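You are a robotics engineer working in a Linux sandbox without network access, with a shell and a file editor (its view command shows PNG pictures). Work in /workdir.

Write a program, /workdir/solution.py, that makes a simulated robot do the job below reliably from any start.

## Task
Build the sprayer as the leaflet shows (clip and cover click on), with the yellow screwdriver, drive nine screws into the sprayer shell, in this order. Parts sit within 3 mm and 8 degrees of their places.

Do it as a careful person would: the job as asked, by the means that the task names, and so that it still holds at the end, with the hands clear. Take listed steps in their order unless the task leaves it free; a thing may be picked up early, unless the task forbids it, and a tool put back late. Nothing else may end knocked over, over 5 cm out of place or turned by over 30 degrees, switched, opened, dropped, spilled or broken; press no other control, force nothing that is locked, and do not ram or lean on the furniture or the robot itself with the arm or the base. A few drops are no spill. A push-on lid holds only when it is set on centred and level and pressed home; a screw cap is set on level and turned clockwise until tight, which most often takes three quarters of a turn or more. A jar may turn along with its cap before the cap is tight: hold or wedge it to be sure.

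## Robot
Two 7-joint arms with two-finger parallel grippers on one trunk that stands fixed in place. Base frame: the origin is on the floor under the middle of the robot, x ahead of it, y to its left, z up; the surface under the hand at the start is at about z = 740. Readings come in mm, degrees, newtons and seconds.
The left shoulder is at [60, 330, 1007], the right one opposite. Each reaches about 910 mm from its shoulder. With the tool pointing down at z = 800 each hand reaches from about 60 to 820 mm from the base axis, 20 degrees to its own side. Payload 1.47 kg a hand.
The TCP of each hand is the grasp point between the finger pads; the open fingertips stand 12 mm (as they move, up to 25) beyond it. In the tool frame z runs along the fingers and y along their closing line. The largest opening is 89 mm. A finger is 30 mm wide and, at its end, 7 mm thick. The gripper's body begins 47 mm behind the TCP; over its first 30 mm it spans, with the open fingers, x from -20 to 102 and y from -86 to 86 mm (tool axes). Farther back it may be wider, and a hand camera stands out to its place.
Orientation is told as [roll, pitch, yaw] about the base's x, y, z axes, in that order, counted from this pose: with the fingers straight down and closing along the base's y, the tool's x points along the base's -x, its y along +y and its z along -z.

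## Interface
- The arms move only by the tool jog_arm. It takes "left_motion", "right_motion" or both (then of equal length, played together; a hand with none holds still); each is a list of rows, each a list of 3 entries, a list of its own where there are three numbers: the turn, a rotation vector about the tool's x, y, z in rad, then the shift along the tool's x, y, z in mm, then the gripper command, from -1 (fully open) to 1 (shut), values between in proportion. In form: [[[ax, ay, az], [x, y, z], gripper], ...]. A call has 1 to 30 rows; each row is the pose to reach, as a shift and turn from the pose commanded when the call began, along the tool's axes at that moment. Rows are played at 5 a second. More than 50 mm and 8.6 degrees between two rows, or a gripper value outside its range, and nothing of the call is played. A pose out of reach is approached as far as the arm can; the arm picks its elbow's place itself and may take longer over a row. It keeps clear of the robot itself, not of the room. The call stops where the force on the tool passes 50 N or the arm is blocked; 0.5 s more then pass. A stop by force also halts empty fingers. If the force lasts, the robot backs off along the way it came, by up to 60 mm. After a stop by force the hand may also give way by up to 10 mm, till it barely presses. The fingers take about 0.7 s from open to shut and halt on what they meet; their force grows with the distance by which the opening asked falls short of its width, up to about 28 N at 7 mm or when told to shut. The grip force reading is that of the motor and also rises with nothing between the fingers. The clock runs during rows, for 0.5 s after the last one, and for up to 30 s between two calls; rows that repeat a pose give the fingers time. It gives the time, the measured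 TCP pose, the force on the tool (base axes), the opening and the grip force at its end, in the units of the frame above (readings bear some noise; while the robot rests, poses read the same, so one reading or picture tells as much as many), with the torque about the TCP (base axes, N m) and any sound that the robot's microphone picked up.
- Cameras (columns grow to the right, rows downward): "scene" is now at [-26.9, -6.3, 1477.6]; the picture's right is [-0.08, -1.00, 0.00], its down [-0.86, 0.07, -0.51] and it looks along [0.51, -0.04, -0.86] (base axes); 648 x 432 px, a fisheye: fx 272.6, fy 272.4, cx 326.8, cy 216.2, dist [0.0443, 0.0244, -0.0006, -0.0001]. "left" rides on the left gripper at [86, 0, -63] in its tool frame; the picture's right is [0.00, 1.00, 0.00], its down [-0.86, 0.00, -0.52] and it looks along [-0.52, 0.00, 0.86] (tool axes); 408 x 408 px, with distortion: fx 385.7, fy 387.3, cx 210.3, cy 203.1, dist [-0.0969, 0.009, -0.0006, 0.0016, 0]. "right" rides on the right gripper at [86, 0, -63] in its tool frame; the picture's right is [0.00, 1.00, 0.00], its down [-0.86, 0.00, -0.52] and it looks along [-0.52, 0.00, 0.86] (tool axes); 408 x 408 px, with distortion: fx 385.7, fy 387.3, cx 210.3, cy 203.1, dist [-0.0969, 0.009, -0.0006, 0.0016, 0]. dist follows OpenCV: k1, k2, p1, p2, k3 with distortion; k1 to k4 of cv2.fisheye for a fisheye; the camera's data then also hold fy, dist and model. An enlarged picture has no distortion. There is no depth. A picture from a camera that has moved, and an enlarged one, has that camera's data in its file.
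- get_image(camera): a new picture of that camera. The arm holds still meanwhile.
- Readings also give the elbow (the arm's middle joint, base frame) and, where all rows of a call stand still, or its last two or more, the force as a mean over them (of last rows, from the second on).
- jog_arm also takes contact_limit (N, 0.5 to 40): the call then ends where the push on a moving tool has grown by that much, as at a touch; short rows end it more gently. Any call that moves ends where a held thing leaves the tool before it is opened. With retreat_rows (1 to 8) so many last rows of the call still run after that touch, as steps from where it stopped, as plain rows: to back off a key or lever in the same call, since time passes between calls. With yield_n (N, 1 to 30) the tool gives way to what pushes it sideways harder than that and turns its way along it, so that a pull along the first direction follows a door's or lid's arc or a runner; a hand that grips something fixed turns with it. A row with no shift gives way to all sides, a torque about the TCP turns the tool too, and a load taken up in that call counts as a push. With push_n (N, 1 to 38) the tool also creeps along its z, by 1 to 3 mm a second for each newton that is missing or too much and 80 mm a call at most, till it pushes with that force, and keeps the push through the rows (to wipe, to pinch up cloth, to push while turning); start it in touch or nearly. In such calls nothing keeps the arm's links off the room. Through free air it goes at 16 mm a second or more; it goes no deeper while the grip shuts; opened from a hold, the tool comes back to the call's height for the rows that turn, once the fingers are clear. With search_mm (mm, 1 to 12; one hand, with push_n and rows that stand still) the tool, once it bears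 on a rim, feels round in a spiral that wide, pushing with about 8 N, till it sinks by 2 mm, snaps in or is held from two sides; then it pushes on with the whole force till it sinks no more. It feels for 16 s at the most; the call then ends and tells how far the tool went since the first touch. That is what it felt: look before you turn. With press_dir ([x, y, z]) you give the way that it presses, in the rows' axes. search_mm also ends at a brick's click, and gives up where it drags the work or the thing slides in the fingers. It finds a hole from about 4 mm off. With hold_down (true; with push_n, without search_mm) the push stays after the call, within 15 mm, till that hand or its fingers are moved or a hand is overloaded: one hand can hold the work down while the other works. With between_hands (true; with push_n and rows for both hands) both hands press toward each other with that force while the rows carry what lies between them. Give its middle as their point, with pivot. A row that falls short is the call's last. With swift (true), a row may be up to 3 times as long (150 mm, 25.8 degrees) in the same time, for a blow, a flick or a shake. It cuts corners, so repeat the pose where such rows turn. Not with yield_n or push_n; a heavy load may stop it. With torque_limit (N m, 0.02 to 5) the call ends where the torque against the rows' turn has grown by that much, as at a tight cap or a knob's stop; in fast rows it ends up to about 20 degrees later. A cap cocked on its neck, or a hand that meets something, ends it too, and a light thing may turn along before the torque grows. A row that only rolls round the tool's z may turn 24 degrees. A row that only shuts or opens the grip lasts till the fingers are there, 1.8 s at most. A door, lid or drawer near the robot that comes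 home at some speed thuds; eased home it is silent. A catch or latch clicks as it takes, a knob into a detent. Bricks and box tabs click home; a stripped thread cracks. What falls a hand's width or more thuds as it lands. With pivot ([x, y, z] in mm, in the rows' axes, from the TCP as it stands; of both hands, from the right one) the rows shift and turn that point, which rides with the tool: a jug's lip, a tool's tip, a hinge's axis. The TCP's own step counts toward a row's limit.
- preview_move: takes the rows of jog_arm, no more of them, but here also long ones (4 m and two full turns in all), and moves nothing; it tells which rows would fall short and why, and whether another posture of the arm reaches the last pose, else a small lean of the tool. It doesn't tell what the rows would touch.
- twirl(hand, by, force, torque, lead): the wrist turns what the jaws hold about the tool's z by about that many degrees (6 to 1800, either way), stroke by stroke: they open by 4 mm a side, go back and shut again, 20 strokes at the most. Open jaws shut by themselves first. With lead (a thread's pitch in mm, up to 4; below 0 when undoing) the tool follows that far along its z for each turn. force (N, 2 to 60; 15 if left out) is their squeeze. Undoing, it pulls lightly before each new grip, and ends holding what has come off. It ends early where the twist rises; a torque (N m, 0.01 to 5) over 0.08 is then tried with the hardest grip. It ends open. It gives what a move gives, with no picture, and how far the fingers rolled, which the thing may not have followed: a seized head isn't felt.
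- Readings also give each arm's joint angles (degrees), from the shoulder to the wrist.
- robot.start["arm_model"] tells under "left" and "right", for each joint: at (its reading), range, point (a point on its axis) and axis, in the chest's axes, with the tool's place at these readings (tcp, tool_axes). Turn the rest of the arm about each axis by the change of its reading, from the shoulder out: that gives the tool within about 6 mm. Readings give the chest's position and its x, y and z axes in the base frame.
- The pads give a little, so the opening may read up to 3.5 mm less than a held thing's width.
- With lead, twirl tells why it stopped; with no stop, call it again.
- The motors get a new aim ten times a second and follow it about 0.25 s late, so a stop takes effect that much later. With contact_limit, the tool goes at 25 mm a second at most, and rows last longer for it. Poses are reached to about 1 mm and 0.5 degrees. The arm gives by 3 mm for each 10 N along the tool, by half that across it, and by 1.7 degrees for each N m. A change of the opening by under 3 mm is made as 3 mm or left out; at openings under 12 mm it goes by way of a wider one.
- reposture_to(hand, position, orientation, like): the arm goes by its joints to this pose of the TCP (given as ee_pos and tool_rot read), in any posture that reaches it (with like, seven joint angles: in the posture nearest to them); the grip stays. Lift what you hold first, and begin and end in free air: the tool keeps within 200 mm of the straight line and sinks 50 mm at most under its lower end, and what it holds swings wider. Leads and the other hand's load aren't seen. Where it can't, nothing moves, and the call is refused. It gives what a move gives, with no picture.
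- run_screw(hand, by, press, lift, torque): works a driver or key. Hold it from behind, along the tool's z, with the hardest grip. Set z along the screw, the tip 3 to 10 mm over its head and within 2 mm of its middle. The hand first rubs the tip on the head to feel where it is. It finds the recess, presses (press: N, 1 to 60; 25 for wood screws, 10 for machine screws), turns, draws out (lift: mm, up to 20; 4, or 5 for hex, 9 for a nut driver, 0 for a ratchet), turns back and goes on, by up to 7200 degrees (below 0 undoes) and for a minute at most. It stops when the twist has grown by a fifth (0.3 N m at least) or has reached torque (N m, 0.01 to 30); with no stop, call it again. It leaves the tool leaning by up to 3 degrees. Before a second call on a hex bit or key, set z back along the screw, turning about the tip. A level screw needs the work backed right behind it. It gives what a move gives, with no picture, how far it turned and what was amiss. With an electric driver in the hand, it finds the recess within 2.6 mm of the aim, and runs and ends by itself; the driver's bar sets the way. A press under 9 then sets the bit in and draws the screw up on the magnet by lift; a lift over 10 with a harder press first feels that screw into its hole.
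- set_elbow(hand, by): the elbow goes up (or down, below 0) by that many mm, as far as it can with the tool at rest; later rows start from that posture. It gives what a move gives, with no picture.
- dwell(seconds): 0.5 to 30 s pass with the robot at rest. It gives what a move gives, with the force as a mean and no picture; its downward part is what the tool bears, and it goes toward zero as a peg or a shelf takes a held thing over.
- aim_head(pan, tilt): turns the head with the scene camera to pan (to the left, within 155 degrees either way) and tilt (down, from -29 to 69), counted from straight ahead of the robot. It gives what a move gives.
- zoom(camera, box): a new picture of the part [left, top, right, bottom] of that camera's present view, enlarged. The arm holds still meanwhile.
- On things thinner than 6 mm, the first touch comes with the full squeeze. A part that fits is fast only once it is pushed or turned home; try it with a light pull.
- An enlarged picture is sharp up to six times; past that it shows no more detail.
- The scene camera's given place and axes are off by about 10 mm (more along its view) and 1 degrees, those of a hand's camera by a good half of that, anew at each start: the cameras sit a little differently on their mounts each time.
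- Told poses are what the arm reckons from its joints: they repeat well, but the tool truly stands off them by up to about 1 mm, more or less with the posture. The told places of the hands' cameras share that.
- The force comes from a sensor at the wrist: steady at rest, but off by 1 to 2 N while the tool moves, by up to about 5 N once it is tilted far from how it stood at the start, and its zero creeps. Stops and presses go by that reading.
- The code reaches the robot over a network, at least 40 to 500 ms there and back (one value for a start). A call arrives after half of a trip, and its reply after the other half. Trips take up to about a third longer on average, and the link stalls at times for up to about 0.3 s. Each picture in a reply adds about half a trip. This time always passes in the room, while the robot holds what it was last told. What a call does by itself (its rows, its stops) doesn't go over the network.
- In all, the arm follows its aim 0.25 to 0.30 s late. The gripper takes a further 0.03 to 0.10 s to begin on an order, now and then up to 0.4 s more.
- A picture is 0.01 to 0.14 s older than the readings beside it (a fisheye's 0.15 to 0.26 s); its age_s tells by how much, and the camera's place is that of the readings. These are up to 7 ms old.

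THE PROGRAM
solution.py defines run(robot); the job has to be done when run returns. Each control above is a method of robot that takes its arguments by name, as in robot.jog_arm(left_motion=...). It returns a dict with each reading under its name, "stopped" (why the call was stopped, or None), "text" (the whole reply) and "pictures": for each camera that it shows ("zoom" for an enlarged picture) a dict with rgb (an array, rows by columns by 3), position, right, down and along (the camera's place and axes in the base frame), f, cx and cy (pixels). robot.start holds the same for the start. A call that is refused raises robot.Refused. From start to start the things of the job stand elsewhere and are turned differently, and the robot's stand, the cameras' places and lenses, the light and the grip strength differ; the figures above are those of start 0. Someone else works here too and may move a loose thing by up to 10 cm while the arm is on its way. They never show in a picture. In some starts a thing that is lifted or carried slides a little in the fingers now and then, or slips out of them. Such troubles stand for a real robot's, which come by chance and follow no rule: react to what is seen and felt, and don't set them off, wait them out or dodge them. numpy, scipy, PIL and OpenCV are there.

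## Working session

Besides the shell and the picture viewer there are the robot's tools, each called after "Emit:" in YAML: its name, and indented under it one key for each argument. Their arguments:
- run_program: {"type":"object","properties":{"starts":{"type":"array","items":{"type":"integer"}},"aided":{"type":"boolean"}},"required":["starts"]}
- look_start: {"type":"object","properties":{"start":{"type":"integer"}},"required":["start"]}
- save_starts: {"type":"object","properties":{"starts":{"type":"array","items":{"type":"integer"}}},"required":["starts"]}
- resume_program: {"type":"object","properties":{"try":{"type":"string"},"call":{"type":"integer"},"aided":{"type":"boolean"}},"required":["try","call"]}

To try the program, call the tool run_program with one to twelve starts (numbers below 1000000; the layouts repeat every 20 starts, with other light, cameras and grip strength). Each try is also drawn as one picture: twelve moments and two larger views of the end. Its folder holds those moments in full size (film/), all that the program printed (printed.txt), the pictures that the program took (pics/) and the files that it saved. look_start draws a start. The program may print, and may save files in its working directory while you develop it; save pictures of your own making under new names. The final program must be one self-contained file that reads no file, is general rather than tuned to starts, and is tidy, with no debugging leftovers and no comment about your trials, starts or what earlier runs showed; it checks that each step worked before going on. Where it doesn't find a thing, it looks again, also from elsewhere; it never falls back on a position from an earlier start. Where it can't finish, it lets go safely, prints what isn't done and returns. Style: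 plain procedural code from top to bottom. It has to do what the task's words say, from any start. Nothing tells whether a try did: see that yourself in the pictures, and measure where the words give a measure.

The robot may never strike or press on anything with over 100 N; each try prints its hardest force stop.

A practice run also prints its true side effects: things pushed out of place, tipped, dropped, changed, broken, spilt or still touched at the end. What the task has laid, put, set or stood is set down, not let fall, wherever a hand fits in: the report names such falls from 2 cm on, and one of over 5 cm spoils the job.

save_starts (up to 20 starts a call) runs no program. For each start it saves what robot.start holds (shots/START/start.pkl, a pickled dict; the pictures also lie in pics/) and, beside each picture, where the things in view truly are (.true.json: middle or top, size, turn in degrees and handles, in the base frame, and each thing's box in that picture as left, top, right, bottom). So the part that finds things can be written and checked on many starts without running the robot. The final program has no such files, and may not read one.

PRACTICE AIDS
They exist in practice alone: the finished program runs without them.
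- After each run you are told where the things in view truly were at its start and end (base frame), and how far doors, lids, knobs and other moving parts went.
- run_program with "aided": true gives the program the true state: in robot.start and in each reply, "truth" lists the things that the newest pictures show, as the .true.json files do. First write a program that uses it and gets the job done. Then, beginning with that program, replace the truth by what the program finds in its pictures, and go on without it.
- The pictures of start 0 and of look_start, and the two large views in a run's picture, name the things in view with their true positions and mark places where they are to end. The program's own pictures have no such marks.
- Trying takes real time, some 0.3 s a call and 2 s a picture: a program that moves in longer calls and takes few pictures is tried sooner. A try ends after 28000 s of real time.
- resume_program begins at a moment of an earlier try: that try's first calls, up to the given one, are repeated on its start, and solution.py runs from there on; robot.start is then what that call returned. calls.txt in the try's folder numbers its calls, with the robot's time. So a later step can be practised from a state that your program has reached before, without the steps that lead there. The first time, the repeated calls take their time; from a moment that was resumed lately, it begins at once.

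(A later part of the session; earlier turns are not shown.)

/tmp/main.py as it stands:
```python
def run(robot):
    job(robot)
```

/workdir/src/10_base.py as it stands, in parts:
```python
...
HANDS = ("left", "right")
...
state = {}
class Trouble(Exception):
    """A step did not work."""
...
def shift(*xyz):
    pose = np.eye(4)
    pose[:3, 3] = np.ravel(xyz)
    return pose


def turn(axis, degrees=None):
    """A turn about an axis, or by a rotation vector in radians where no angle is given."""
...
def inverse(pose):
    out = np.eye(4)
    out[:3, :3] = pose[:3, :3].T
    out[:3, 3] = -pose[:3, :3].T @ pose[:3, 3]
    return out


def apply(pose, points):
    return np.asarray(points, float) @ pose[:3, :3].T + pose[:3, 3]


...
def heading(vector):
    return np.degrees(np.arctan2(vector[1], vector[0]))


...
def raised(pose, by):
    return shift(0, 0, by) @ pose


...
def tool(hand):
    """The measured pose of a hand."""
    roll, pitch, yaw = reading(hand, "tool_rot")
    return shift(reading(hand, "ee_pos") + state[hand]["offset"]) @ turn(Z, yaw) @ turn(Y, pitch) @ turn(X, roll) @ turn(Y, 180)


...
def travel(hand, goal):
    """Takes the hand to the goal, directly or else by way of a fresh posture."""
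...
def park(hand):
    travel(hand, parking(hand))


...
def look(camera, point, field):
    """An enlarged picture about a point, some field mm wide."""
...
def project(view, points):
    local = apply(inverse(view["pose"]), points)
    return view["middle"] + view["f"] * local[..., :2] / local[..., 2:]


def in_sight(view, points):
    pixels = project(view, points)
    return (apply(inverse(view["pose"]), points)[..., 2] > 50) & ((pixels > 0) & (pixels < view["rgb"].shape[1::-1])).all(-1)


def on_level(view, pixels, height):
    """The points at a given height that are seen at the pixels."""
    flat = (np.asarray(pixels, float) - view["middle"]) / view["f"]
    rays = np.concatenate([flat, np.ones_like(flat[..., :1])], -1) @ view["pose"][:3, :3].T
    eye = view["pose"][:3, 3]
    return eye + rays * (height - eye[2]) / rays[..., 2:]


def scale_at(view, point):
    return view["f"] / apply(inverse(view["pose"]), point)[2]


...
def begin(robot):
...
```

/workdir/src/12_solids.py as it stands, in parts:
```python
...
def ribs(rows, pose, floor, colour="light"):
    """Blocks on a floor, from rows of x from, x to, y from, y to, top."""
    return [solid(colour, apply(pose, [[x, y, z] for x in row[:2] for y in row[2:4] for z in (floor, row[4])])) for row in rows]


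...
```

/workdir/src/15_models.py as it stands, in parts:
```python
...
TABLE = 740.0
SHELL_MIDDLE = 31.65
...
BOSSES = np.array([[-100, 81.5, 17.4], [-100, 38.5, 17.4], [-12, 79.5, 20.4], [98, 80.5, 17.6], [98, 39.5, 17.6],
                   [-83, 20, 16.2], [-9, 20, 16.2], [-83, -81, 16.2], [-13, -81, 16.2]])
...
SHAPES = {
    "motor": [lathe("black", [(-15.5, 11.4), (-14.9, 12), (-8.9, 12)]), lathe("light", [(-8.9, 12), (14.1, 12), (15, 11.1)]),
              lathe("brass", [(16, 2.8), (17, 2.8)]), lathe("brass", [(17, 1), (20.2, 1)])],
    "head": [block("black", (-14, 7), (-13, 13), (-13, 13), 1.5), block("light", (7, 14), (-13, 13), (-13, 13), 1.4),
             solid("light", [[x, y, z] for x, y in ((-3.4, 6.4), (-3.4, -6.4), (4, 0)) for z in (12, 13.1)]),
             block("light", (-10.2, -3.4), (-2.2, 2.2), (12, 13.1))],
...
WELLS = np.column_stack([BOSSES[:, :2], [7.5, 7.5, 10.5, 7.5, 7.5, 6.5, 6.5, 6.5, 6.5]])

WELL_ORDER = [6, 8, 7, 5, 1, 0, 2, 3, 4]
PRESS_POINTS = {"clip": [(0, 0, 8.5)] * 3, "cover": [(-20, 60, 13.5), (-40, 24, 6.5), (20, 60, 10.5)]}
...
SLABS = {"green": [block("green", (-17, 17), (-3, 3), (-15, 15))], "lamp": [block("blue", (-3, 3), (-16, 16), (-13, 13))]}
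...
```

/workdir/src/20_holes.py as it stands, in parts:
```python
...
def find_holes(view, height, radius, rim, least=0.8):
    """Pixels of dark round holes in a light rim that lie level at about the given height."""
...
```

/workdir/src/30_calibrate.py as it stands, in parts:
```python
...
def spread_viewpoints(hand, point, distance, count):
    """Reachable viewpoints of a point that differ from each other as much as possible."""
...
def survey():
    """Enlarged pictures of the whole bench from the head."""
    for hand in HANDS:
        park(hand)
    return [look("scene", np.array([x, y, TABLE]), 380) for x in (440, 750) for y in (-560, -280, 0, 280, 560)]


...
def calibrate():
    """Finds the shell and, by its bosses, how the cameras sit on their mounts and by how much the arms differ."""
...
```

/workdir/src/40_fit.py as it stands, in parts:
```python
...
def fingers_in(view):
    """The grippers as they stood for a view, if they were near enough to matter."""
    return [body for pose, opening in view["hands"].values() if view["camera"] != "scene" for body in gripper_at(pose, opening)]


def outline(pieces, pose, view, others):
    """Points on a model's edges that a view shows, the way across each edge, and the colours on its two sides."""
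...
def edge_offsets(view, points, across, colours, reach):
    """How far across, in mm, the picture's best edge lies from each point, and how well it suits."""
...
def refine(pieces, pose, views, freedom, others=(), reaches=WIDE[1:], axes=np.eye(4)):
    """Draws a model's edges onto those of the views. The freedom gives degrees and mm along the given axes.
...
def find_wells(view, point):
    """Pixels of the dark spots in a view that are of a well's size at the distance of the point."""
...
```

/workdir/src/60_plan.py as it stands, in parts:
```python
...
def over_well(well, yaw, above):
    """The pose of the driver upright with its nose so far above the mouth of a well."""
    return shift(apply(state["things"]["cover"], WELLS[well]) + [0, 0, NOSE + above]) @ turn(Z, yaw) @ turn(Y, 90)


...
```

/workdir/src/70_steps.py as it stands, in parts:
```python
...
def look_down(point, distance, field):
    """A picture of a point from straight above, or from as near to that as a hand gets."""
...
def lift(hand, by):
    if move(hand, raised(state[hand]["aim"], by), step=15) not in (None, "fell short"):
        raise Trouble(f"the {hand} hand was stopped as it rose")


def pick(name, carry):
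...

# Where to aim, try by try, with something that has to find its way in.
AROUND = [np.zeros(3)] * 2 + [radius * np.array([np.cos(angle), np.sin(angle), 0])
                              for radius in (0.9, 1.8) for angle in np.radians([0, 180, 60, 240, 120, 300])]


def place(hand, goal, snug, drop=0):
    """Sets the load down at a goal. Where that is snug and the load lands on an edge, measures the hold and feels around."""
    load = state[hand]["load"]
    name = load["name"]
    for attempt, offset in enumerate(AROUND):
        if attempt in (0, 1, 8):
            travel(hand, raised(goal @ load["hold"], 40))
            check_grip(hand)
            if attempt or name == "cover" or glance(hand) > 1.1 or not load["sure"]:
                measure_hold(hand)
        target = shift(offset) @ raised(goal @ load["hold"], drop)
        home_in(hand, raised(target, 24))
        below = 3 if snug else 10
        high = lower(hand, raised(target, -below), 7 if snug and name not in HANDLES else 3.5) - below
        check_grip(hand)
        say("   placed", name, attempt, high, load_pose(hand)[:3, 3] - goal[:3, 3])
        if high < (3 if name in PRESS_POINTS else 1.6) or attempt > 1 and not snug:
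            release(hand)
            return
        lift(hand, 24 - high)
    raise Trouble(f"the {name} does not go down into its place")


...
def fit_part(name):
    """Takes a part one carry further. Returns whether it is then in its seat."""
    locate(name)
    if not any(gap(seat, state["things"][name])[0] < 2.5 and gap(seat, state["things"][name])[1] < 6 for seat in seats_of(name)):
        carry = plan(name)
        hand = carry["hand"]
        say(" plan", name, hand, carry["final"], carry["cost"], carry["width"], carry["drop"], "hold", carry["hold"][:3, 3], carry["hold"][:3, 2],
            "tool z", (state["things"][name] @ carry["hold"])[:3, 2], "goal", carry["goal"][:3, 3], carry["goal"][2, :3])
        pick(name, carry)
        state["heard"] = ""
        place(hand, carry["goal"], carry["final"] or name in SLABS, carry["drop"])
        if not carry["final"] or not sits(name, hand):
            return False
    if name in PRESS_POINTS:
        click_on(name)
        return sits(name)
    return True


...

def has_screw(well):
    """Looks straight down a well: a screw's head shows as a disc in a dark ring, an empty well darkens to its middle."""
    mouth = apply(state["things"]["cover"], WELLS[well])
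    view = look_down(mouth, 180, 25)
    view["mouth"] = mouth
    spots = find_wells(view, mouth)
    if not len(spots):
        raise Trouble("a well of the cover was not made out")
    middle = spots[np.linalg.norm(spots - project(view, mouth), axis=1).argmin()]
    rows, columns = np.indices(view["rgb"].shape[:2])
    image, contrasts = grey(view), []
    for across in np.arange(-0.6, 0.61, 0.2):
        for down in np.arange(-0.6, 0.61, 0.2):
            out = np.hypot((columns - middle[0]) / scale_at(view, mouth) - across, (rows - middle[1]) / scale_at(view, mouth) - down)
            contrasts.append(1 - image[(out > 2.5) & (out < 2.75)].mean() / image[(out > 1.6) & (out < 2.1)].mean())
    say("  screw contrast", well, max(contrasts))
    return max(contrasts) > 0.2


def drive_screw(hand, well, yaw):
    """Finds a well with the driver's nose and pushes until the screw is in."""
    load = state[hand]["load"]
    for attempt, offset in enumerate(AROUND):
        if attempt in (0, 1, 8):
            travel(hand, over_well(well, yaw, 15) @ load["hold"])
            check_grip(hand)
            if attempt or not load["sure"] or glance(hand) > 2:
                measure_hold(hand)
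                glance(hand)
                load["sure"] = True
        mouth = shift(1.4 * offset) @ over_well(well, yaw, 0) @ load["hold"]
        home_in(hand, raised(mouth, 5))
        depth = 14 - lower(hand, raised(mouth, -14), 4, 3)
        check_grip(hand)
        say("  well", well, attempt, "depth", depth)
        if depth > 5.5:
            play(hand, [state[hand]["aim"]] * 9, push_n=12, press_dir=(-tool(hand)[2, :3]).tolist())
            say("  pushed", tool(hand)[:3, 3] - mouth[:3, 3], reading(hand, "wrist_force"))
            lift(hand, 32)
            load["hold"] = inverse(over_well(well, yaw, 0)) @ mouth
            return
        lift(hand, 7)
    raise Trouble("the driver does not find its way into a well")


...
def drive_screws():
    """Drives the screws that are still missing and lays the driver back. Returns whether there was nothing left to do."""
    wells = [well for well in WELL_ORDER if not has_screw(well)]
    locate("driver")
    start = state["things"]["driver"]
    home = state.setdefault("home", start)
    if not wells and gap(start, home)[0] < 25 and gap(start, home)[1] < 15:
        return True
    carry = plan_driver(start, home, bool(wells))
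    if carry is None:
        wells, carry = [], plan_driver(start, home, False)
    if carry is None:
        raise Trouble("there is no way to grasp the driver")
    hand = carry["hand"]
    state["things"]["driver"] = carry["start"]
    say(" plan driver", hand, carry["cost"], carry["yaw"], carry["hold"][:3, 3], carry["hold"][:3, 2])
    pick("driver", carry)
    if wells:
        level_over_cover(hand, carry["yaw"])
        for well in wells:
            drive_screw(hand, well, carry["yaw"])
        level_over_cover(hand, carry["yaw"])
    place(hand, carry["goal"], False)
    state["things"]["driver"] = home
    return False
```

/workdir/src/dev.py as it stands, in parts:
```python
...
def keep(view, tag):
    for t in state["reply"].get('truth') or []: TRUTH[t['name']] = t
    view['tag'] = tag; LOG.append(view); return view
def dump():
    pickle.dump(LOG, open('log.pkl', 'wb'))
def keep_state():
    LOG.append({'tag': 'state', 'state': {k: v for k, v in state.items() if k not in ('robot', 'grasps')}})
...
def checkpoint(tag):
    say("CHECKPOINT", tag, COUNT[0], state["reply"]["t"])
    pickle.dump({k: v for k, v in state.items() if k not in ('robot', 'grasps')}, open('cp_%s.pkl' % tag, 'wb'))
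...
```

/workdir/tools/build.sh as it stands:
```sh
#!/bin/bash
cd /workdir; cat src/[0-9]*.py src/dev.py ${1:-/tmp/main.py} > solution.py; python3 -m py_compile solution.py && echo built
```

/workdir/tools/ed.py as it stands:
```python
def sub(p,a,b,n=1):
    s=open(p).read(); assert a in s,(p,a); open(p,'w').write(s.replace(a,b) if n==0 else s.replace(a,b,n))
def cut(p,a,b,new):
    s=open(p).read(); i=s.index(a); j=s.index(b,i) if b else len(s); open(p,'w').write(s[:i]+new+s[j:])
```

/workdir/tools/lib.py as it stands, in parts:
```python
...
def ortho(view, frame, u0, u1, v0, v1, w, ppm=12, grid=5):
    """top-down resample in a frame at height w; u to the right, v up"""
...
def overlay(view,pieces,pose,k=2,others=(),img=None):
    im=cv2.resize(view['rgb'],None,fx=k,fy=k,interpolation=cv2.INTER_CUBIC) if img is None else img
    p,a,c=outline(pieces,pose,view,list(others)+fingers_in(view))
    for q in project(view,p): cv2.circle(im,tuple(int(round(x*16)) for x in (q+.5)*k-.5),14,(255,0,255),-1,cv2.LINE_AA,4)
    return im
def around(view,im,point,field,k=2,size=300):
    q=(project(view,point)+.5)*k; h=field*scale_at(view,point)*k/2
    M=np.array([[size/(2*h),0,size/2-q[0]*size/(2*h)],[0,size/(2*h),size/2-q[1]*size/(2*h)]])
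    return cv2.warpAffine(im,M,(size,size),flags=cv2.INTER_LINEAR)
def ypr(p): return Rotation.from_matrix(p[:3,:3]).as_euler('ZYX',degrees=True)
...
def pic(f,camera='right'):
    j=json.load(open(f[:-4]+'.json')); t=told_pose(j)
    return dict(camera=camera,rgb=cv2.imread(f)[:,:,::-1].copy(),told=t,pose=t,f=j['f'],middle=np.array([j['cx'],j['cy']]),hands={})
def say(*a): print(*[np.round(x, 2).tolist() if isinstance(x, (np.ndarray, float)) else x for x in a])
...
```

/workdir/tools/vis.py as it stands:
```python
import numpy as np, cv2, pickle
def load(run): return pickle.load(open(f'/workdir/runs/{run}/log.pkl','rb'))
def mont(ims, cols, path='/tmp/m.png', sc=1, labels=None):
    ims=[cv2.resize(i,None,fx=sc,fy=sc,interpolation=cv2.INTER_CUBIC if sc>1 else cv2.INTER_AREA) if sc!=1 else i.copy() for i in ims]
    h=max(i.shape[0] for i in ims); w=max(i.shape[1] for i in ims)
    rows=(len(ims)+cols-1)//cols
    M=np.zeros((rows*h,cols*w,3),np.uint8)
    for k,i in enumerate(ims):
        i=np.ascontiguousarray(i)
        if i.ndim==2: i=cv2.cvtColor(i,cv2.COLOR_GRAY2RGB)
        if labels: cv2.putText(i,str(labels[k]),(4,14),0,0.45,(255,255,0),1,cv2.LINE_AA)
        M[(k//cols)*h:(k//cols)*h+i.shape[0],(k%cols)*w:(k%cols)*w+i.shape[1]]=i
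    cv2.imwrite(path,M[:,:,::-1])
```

View /tmp/m.png

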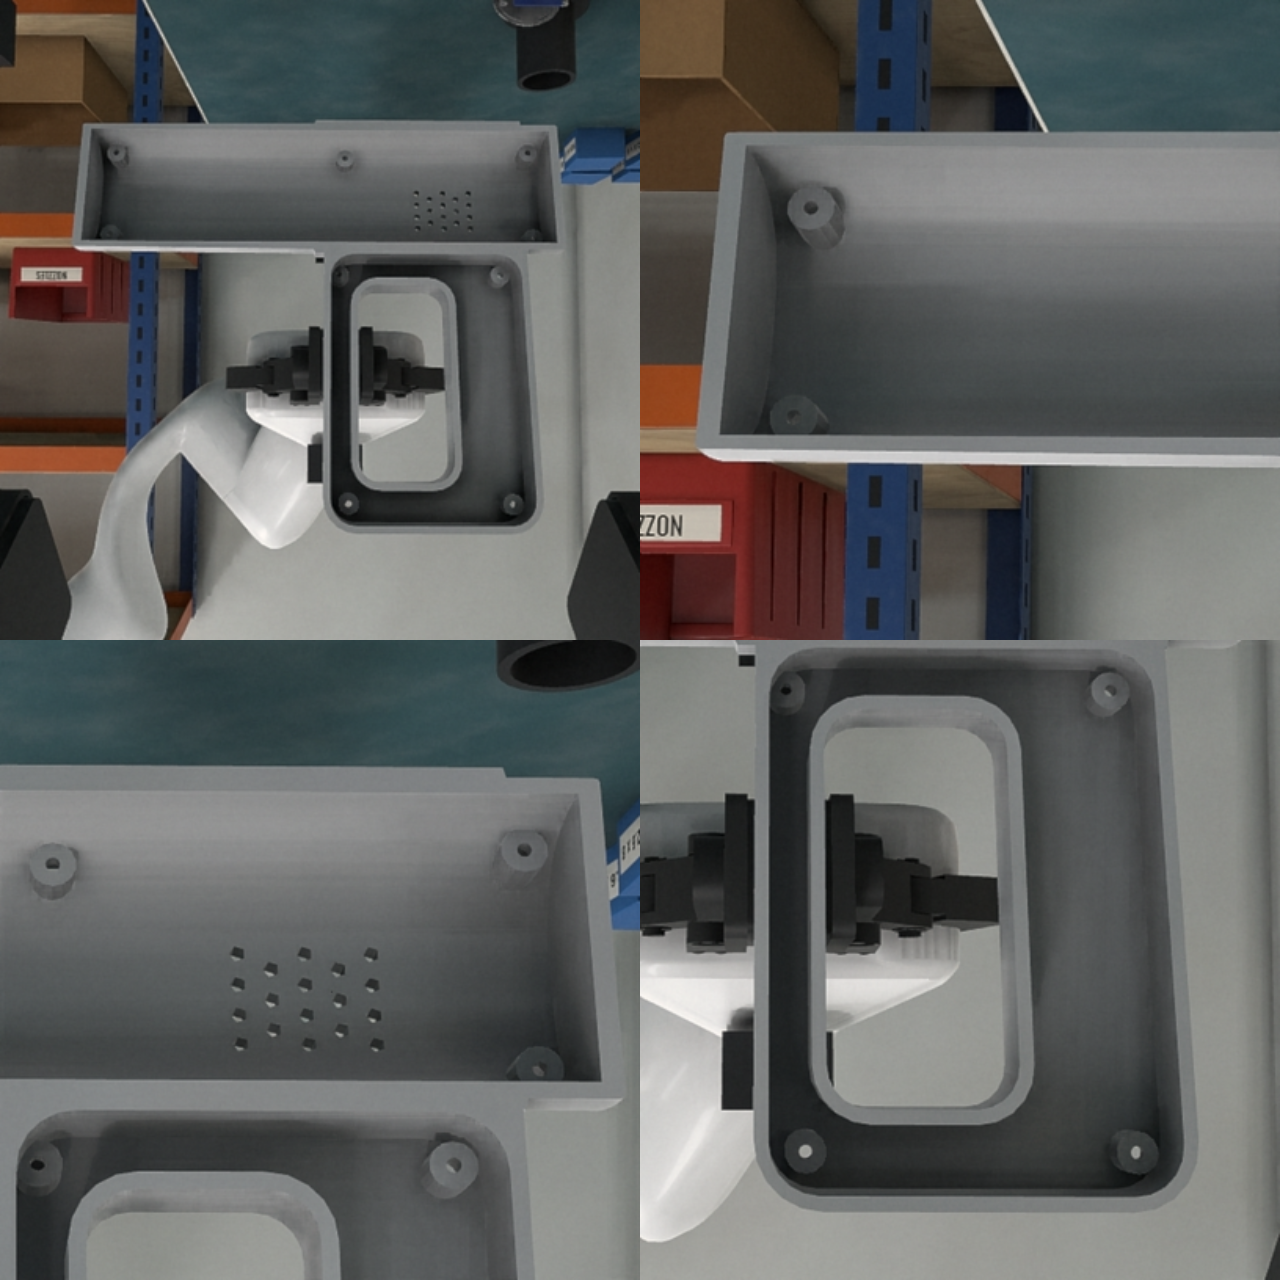

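```bash
cd /workdir
python - <<'E'
exec(open('/workdir/tools/ed.py').read())
p='src/70_steps.py'
sub(p,'''# Where to aim, try by try, with something that has to find its way in.
AROUND = [np.zeros(3)] * 2 + [radius * np.array([np.cos(angle), np.sin(angle), 0])
                              for radius in (0.9, 1.8) for angle in np.radians([0, 180, 60, 240, 120, 300])]
''','''def offsets_to_try():
    """Where to aim, try by try, with something that has to find its way in: first along the barrel, then all round."""
    angles = np.radians(heading(state["things"]["nest"][:3, 0]) + np.array([180, 0, 60, 240, 120, 300]))
    return [np.zeros(3)] * 2 + [radius * np.array([np.cos(angle), np.sin(angle), 0]) for radius in (0.9, 1.8) for angle in angles]
''')
s=open(p).read().replace('enumerate(AROUND)','enumerate(offsets_to_try())'); open(p,'w').write(s)
sub(p,'''        place(hand, carry["goal"], carry["final"] or name in SLABS, carry["drop"])''','''        lead_in = shift(COVER_LEAD_IN if name == "cover" and carry["final"] else [0, 0, 0])
        place(hand, carry["goal"] @ lead_in, carry["final"] or name in SLABS, carry["drop"])''')
sub('src/15_models.py','''WELL_ORDER =''','''# The cover has next to no play towards the shell's nose piece, so it is set on a little to the rear.
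COVER_LEAD_IN = (-0.6, 0, 0)
WELL_ORDER =''')
cut(p,'def has_screw(well):','    rows, columns = np.indices','''def look_into(well):
    """Looks straight down a well. Returns how far off it is from where it was thought to be, and whether it has its screw.

    A screw's head shows as a disc in a dark ring, while an empty well darkens to its middle.
    """
    mouth = apply(state["things"]["cover"], WELLS[well])
    view = look_down(mouth, 180, 25)
    view["mouth"] = mouth
    spots = find_wells(view, mouth)
    if not len(spots):
        raise Trouble("a well of the cover was not made out")
    middle = spots[np.linalg.norm(spots - project(view, mouth), axis=1).argmin()]
''')
sub(p,'''    say("  screw contrast", well, max(contrasts))
    return max(contrasts) > 0.2''','''    say("  screw at", view["camera"], on_level(view, middle, mouth[2]) - mouth, view["pose"][2, 2])
    say("  screw contrast", well, max(contrasts))
    return on_level(view, middle, mouth[2]) - mouth, max(contrasts) > 0.2


def empty_wells():
    """The wells that have no screw. Corrects the place of the cover on the way."""
    offsets, screwed = zip(*map(look_into, WELL_ORDER))
    state["things"]["cover"] = shift(np.median(offsets, axis=0)) @ state["things"]["cover"]
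    return [well for well, done in zip(WELL_ORDER, screwed) if not done]''')
sub(p,'''    wells = [well for well in WELL_ORDER if not has_screw(well)]''','''    wells = empty_wells()''')
sub(p,'''        if depth > 5.5:''','''        if depth > 2.5:''')
sub(p,'''            lift(hand, 32)
            load["hold"] = inverse(over_well(well, yaw, 0)) @ mouth
''','''            load["hold"] = inverse(over_well(well, yaw, -WELL_DEPTH)) @ raised(mouth, tool(hand)[2, 3] - mouth[2, 3])
            lift(hand, 34)
''')
sub('src/15_models.py','''WELL_ORDER =''','''WELL_DEPTH = 8.0
WELL_ORDER =''')
sub(p,'''    home = state.setdefault("home", start)''','''    home = state.get("home", start)''')
sub(p,'''    pick("driver", carry)
''','''    pick("driver", carry)
    state["home"] = home
''')
E
python - <<'E'
exec(open('/workdir/tools/lib.py').read())
L=pickle.load(open('/workdir/runs/013_start21/log.pkl','rb'))
print([(v['tag'],v.get('camera')) for v in L][:40])
import os
print(sorted(os.listdir('/workdir/runs/013_start21/pics'))[:60:2])
E
```

```text
[('survey', 'scene'), ('survey', 'scene'), ('survey', 'scene'), ('survey', 'scene'), ('survey', 'scene'), ('survey', 'scene'), ('survey', 'scene'), ('survey', 'scene'), ('survey', 'scene'), ('survey', 'scene'), ('head', 'right'), ('head', 'right'), ('clip', 'left'), ('clip', 'left'), ('switch', 'left'), ('switch', 'left'), ('green', 'left'), ('green', 'left'), ('lamp', 'left'), ('lamp', 'left'), ('cover', 'right'), ('cover', 'right'), ('driver', 'right'), ('driver', 'right'), ('state', None)]
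['000_left.json', '000_right.json', '000_scene.json', '005_scene.json', '006_zoom.json', '007_zoom.json', '008_zoom.json', '009_zoom.json', '010_zoom.json', '011_zoom.json', '012_zoom.json', '013_zoom.json', '014_zoom.json', '015_zoom.json', '018_zoom.json', '019_zoom.json', '020_zoom.json', '021_zoom.json', '023_zoom.json', '024_zoom.json', '025_zoom.json', '026_zoom.json', '029_zoom.json', '030_zoom.json', '031_zoom.json', '032_zoom.json', '034_zoom.json', '035_zoom.json', '036_zoom.json', '037_zoom.json']
```

Emit:
look_start:
  start: 1

```text
t: 0.0
left_ee_pos: [540.2, 353.1, 1028.4]
left_tool_rot: [0.1, -0.1, -0.1]
left_wrist_force: [0.0, 0.0, 0.0]
left_torque: [0.0, 0.0, 0.0]
left_gripper_width: 88.7
left_grip_force: 0.0
left_joint angles: [-100.4, -24.5, 84.4, 105.4, 25.0, 78.2, 158.0]
left_elbow: [133.0, 224.0, 1275.9]
right_ee_pos: [450.2, -106.6, 1017.4]
right_tool_rot: [0.0, 0.0, 0.0]
right_wrist_force: [0.0, 0.0, 0.0]
right_torque: [0.0, 0.0, 0.0]
right_gripper_width: 88.7
right_grip_force: 0.0
right_joint angles: [30.1, -5.4, -0.3, 114.6, 0.0, 70.8, -150.2]
right_elbow: [82.0, -317.9, 1303.8]
chest position: [-0.1, 0.0, 1007.0]
chest axes: [[1.0, 0.0, 0.0], [0.0, 1.0, 0.0], [0.0, 0.0, 1.0]]
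head pan, tilt: [-5.0, 67.3]
pictures: runs/030_start1/pics/000_scene.png, runs/030_start1/pics/000_right.png, runs/030_start1/pics/000_left.png
```

```bash
cd /workdir && python - <<'E'
exec(open('/workdir/tools/lib.py').read())
L=pickle.load(open('/workdir/runs/013_start21/log.pkl','rb'))
st=L[-1]['state']; print(st['things']['shell'], ypr(st['things']['shell']))
V=[v for v in L if v['tag']=='survey']
print(V[2]['rgb'].shape)
a=cv2.imread('/workdir/runs/013_start21/pics/016_zoom.png') 
import os
fs=sorted(f for f in os.listdir('/workdir/runs/013_start21/pics') if f.endswith('png'))
print(fs[13:22])
ims=[cv2.resize(V[2]['rgb'],(640,640)), cv2.resize(cv2.imread('/workdir/runs/013_start21/pics/'+fs[14])[...,::-1],(640,640))]
cv2.imwrite('/tmp/m.png',np.hstack(ims)[...,::-1])
E
```

```text
[[ -0.85  -0.52  -0.02 418.97]
 [  0.52  -0.85  -0.04 -39.23]
 [  0.01  -0.05   1.   772.02]
 [  0.     0.     0.     1.  ]] [148.45  -0.42  -2.75]
(648, 648, 3)
['015_zoom.png', '018_zoom.png', '019_zoom.png', '020_zoom.png', '021_zoom.png', '023_zoom.png', '024_zoom.png', '025_zoom.png', '026_zoom.png'][ WARN:0@0.799] global loadsave.cpp:275 findDecoder imread_('/workdir/runs/013_start21/pics/016_zoom.png'): can't open/read file: check file path/integrity
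```

View /tmp/m.png

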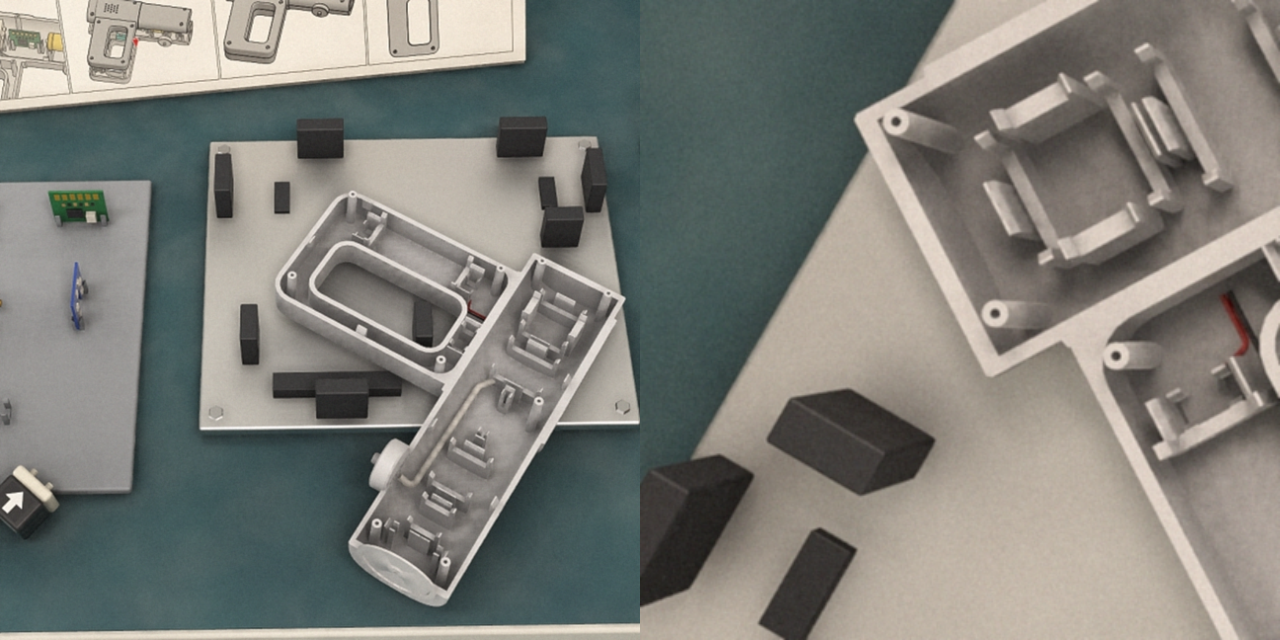

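```bash
cd /workdir && cat > /tmp/nest1.py <<'E'
exec(open('/workdir/tools/lib.py').read())
import os
def views_from(run, st, lo, hi):
    out=[]
    for f in sorted(glob.glob('/workdir/runs/%s/pics/*_zoom.png'%run)):
        n=int(os.path.basename(f)[:3])
        if not lo<=n<=hi: continue
        v=pic(f); e=v['told'][:3,3]
        if e[2]>1400: continue
        out.append((n,v))
    return out
def calibrated(run, st, lo, hi):
    calls=open('/workdir/runs/%s/calls.txt'%run).read().split('\n')
    out=[]
    for n,v in views_from(run,st,lo,hi):
        best=None
        for h in HANDS:
            p=shift(st[h]['offset'])@v['told']@st[h]['error']
            w=dict(v,pose=p,camera=h,rgb=np.clip(v['rgb']*st[h]['gains'],0,255).astype(np.uint8))
            px=find_holes(w,790,1.0,2.2,0.8)
            if not len(px): continue
            q=project(w,apply(st['things']['shell'],BOSSES))
            d=np.sort(np.linalg.norm(q[:,None]-px[None],axis=2).min(1))[0]/scale_at(w,st['things']['shell'][:3,3])
            if best is None or d<best[0]: best=(d,w)
        if best and best[0]<0.7: out.append(best[1])
    return out
E
cat > /tmp/nest2.py <<'E'
exec(open('/tmp/nest1.py').read())
data=[]
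for run in ('027_start0','028_start2','028_start6','028_start8'):
    st=pickle.load(open('/workdir/runs/%s/cp_motor.pkl'%run,'rb'))
    V=calibrated(run,st,10,80); print(run,len(V))
    for v in V: v['pose']=inverse(st['things']['shell'])@v['pose']
    data+=V
pickle.dump(data,open('/tmp/nestviews.pkl','wb'))
E
python /tmp/nest2.py; cat > /tmp/nest3.py <<'E'
exec(open('/workdir/tools/lib.py').read())
data=pickle.load(open('/tmp/nestviews.pkl','rb'))
rows=[(-121, -111, 45, 77, 2), (118, 128, 45, 77, 2), (-70, -37, 93, 103, 2), (57, 90, 91, 101, 2), (77, 105, 19, 30, 2),
    (-103, -93, -64, -37, 2), (-2, 8, -64, -37, 2), (-60, -30, -102, -91, 2)]
ims=[]
for r in rows:
    c=np.array([(r[0]+r[1])/2,(r[2]+r[3])/2,0])
    sc=[(in_sight(v,c+np.array([[a,b,0] for a in (-18,18) for b in (-18,18)])).sum()+ -v['pose'][2,2]*1.5) for v in data]
    v=data[int(np.argmax(sc))]
    im=overlay(v,ribs([r],np.eye(4),-26,'black'),np.eye(4),others=[(SHAPES['shell'],np.eye(4))])
    ims.append(around(v,im,c,60,size=320)); print(max(sc))
cv2.imwrite('/tmp/m.png',np.vstack([np.hstack(ims[:4]),np.hstack(ims[4:])])[...,::-1])
E
python /tmp/nest3.py
```

```text
027_start0 42
028_start2 38
028_start6 39
028_start8 40
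5.499998400448711
5.4999981978536105
5.499998084116635
5.4999981978536105
5.4999981978536105
5.499966063217045
5.108837207698338
5.49999819812579
```

View /tmp/m.png

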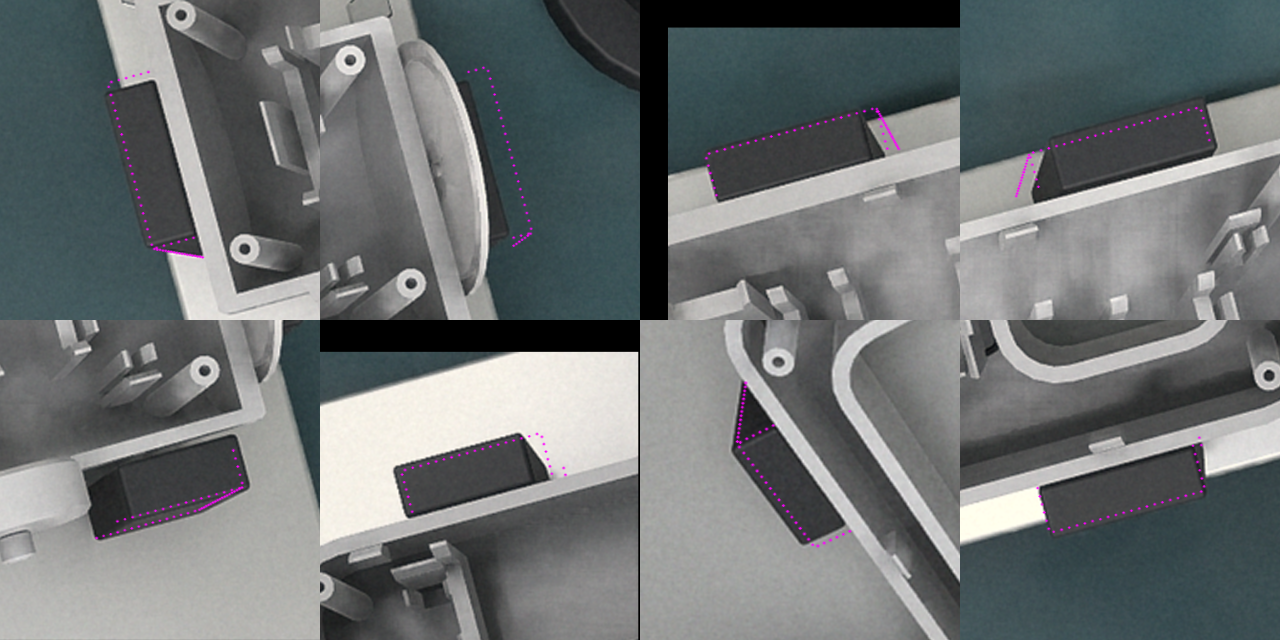

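```bash
cd /workdir && cat > /tmp/e2.py <<'E'
def run(robot):
    try:
        begin(robot); calibrate()
        checkpoint("calibrated")
        for v in survey(): keep(v, "survey")
        nest = shift(453, -50, TABLE + SHELL_MIDDLE) @ turn(Z, -90)
        for hand in HANDS:
            for place_ in spread_viewpoints(hand, nest[:3, 3], 330, 5):
                travel(hand, place_)
                keep(look(hand, nest[:3, 3], 330), "wide")
                for c in ((-75, 70, 0), (85, 65, 0), (-50, -65, 0)):
                    keep(look(hand, apply(nest, c), 140), "near")
            park(hand)
    finally:
        keep_state(); dump()
E
tools/build.sh /tmp/e2.py
```

```text
built
```

Emit:
run_program:
  starts: [1]

```text
start 1: the program ran to its end; ended at 152 s after 148 calls; force stops 0; side effects: none; picture: runs/031_start1/film.png
truly, at the start (base frame, mm): pump motor middle [548.0, 293.0, 760.0], turned -93.0 degrees; pump head middle [345.0, 173.0, 757.0], turned -43.0 degrees; green circuit board middle [546.0, 157.0, 763.0], turned -90.0 degrees; line filter middle [481.0, 293.0, 758.0], turned -93.0 degrees; brass jet middle [481.0, 222.0, 755.0], turned 90.0 degrees; sprayer cell middle [407.0, 303.0, 757.0], turned -90.0 degrees; teal micro switch middle [553.0, 366.0, 750.0], turned 71.0 degrees; orange motor clip middle [600.0, 334.0, 749.0], turned -18.0 degrees; sprayer cover middle [561.0, -424.0, 753.0], turned 78.0 degrees; yellow screwdriver middle [633.0, -293.0, 757.0], turned 89.0 degrees; sprayer shell middle [419.0, -39.0, 771.0], turned 148.0 degrees; grey parts board middle [471.0, 225.0, 749.0], turned -90.0 degrees; motor stock box middle [813.0, 460.0, 770.0], turned -88.0 degrees; leaflet middle [756.0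, 82.0, 873.0], turned -84.0 degrees; motor stock box middle [808.0, 550.0, 770.0], turned -93.0 degrees
truly, at the end (base frame, mm): pump motor middle [548.0, 293.0, 760.0], turned -93.0 degrees; pump head middle [345.0, 173.0, 757.0], turned -43.0 degrees; green circuit board middle [546.0, 157.0, 763.0], turned -90.0 degrees; line filter middle [481.0, 293.0, 758.0], turned -93.0 degrees; brass jet middle [481.0, 222.0, 755.0], turned 90.0 degrees; sprayer cell middle [407.0, 303.0, 757.0], turned -90.0 degrees; teal micro switch middle [553.0, 366.0, 750.0], turned 71.0 degrees; orange motor clip middle [600.0, 334.0, 749.0], turned -18.0 degrees; sprayer cover middle [561.0, -424.0, 753.0], turned 78.0 degrees; yellow screwdriver middle [633.0, -293.0, 757.0], turned 89.0 degrees; sprayer shell middle [419.0, -39.0, 771.0], turned 148.0 degrees; grey parts board middle [471.0, 225.0, 749.0], turned -90.0 degrees
```

```bash
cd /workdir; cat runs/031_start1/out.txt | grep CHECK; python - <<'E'
exec(open('/workdir/tools/lib.py').read())
L=pickle.load(open('/workdir/runs/031_start1/log.pkl','rb'))
nest = shift(453, -50, TABLE + SHELL_MIDDLE) @ turn(Z, -90)
W=[v for v in L if v['tag']=='wide']
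print([round(v['pose'][2,2],2) for v in W])
v=min(W,key=lambda v:v['pose'][2,2])
a=ortho(v,nest,-140,140,-120,125,2,ppm=4.4,grid=10)
cv2.imwrite('/tmp/m.png',a[...,::-1])
E
```

```text
CHECKPOINT calibrated 83 90.6
[np.float64(-0.73), np.float64(-1.0), np.float64(-1.0), np.float64(-0.73), np.float64(-1.0), np.float64(-0.94), np.float64(-1.0), np.float64(-0.74), np.float64(-1.0), np.float64(-1.0)]
```

View /tmp/m.png

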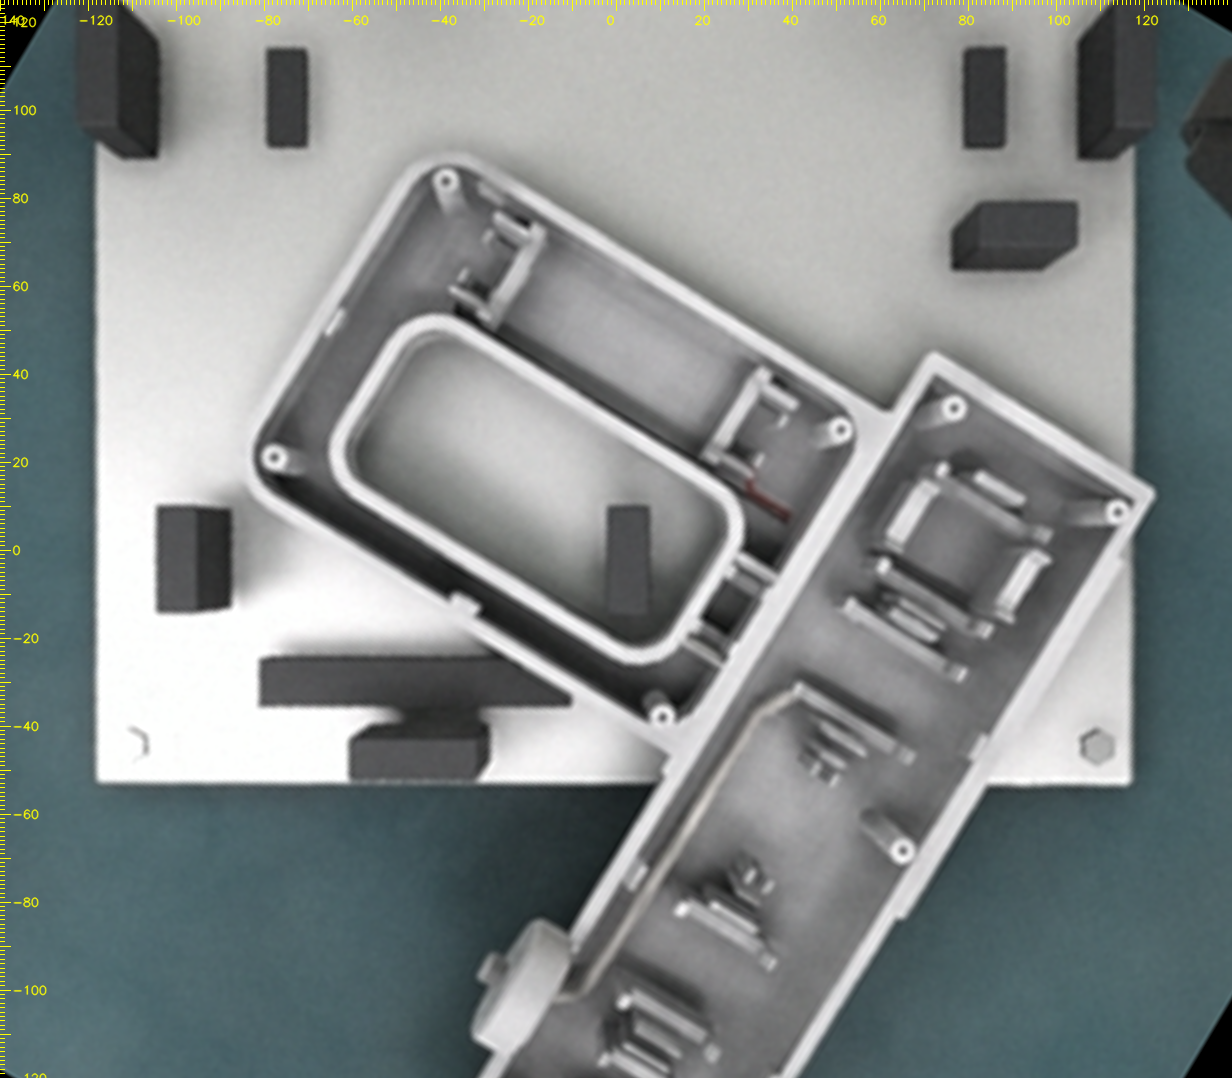

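```bash
cd /workdir && cat > /tmp/nest4.py <<'E'
exec(open('/workdir/tools/lib.py').read())
seated=pickle.load(open('/tmp/nestviews.pkl','rb'))
L=pickle.load(open('/workdir/runs/031_start1/log.pkl','rb'))
st=L[-1]['state']; shell=st['things']['shell']
opn=[v for v in L if v['tag'] in ('wide','near')]
nest = shift(503, -50, TABLE + SHELL_MIDDLE) @ turn(Z, -90)
rows=np.array([(-122.5,-112,45,75,2),(112,122.5,45,75,2),(-70,-40,94,104,2),(60,90,92,102,2),(81,105,19,29,2),
 (-104.5,-94.5,-64,-40,2),(-2,8,-64,-40,2),(-60,-30,-102.5,-92.5,2),
 (-85,-75,48,72,-20),(85,95,48,72,-20),(-85,-10,-86,-76,-14),(-127,127,-106,112,-25.5)],float)
def pieces(rows): return ribs(rows[:-1],np.eye(4),-25.5,'black')+ribs(rows[-1:],np.eye(4),-31.6)
for it,reach in enumerate((4,3,2,1.5,1,1,0.8)):
    P=pieces(rows)
    nest,share=refine(P[:8],nest,opn,np.array([.01,.01,3,3,3,.01]),[(SHAPES['shell'],shell)],reaches=(reach,))
    for k in range(len(rows)):
        A,B,W=[],[],[]
        for views,pose,sh in ((seated[::2],np.eye(4),np.eye(4)),(opn,nest,shell)):
            if k in (8,9,10) and views is not opn: continue
            for v in views:
                others=[(SHAPES['shell'],sh),(P[:k]+P[k+1:],pose)]+fingers_in(v)
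                if not in_sight(v,apply(pose,P[k]['corners'])).any(): continue
                pts,ac,col=outline([P[k]],pose,v,others)
                if len(pts)<4: continue
                off,suit=edge_offsets(v,pts,ac,col,reach)
                loc=apply(inverse(pose),pts); a=ac@pose[:3,:3]
                on=np.abs(loc[:,[0,0,1,1,2]]-rows[k])<0.05
                A.append(on*a[:,[0,0,1,1,2]]); B.append(off); W.append(suit*((col=='black').sum(0)==1 if k<11 else 1))
        A,B,W=np.vstack(A),np.hstack(B),np.hstack(W); s=np.zeros(5)
        for _ in range(4):
            w=W/(1+((B-A@s)/(0.4*reach))**2); s=np.linalg.solve(A.T*w@A+0.3*np.eye(5),A.T*w@B)
        rows[k]+=s
    print(it,share,nest[:3,3],ypr(nest))
print(rows)
P=pieces(rows)
ims=[cv2.resize(overlay(v,P,nest,others=[(SHAPES['shell'],shell)]),(640,640)) for v in [opn[0],opn[12],opn[20],opn[28]]]
cv2.imwrite('/tmp/m.png',np.vstack([np.hstack(ims[:2]),np.hstack(ims[2:])])[...,::-1])
E
time python /tmp/nest4.py
```

```text
0 0.945014964236625 [503.19 -50.42 771.86] [-89.8    0.     0.11]
1 0.9329481773952387 [503.1  -50.12 771.9 ] [-89.85   0.     0.14]
2 0.8783711289751078 [503.1  -49.91 771.93] [-89.89  -0.01   0.18]
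3 0.7956118770375511 [503.1  -49.79 771.95] [-89.9   -0.01   0.22]
4 0.6082852029216554 [503.11 -49.73 771.97] [-89.91  -0.01   0.24]
5 0.6286211187877233 [503.07 -49.69 771.98] [-89.91  -0.     0.25]
6 0.5576286239443258 [503.04 -49.68 771.98] [-89.91   0.01   0.25]
[[-120.93 -111.31   45.28   74.72    5.4 ]
 [ 113.43  122.79   46.     74.91    4.08]
 [ -69.57  -40.28   93.07  102.92    4.65]
 [  60.64   90.09   92.42  101.86    4.85]
 [  82.64  104.83   18.48   28.92    4.89]
 [-102.95  -93.67  -64.68  -40.24    5.31]
 [  -1.72    8.57  -64.65  -40.23    5.3 ]
 [ -59.36  -30.15 -102.05  -92.34    5.66]
 [ -84.51  -75.28   48.45   71.58  -20.44]
 [  85.5    94.83   48.64   72.09  -19.84]
 [ -84.64   -9.82  -87.7   -76.17  -14.74]
 [-127.45  127.85 -107.42  109.91  -25.39]]
real	0m43.513s
user	0m39.381s
sys	0m4.058s
```

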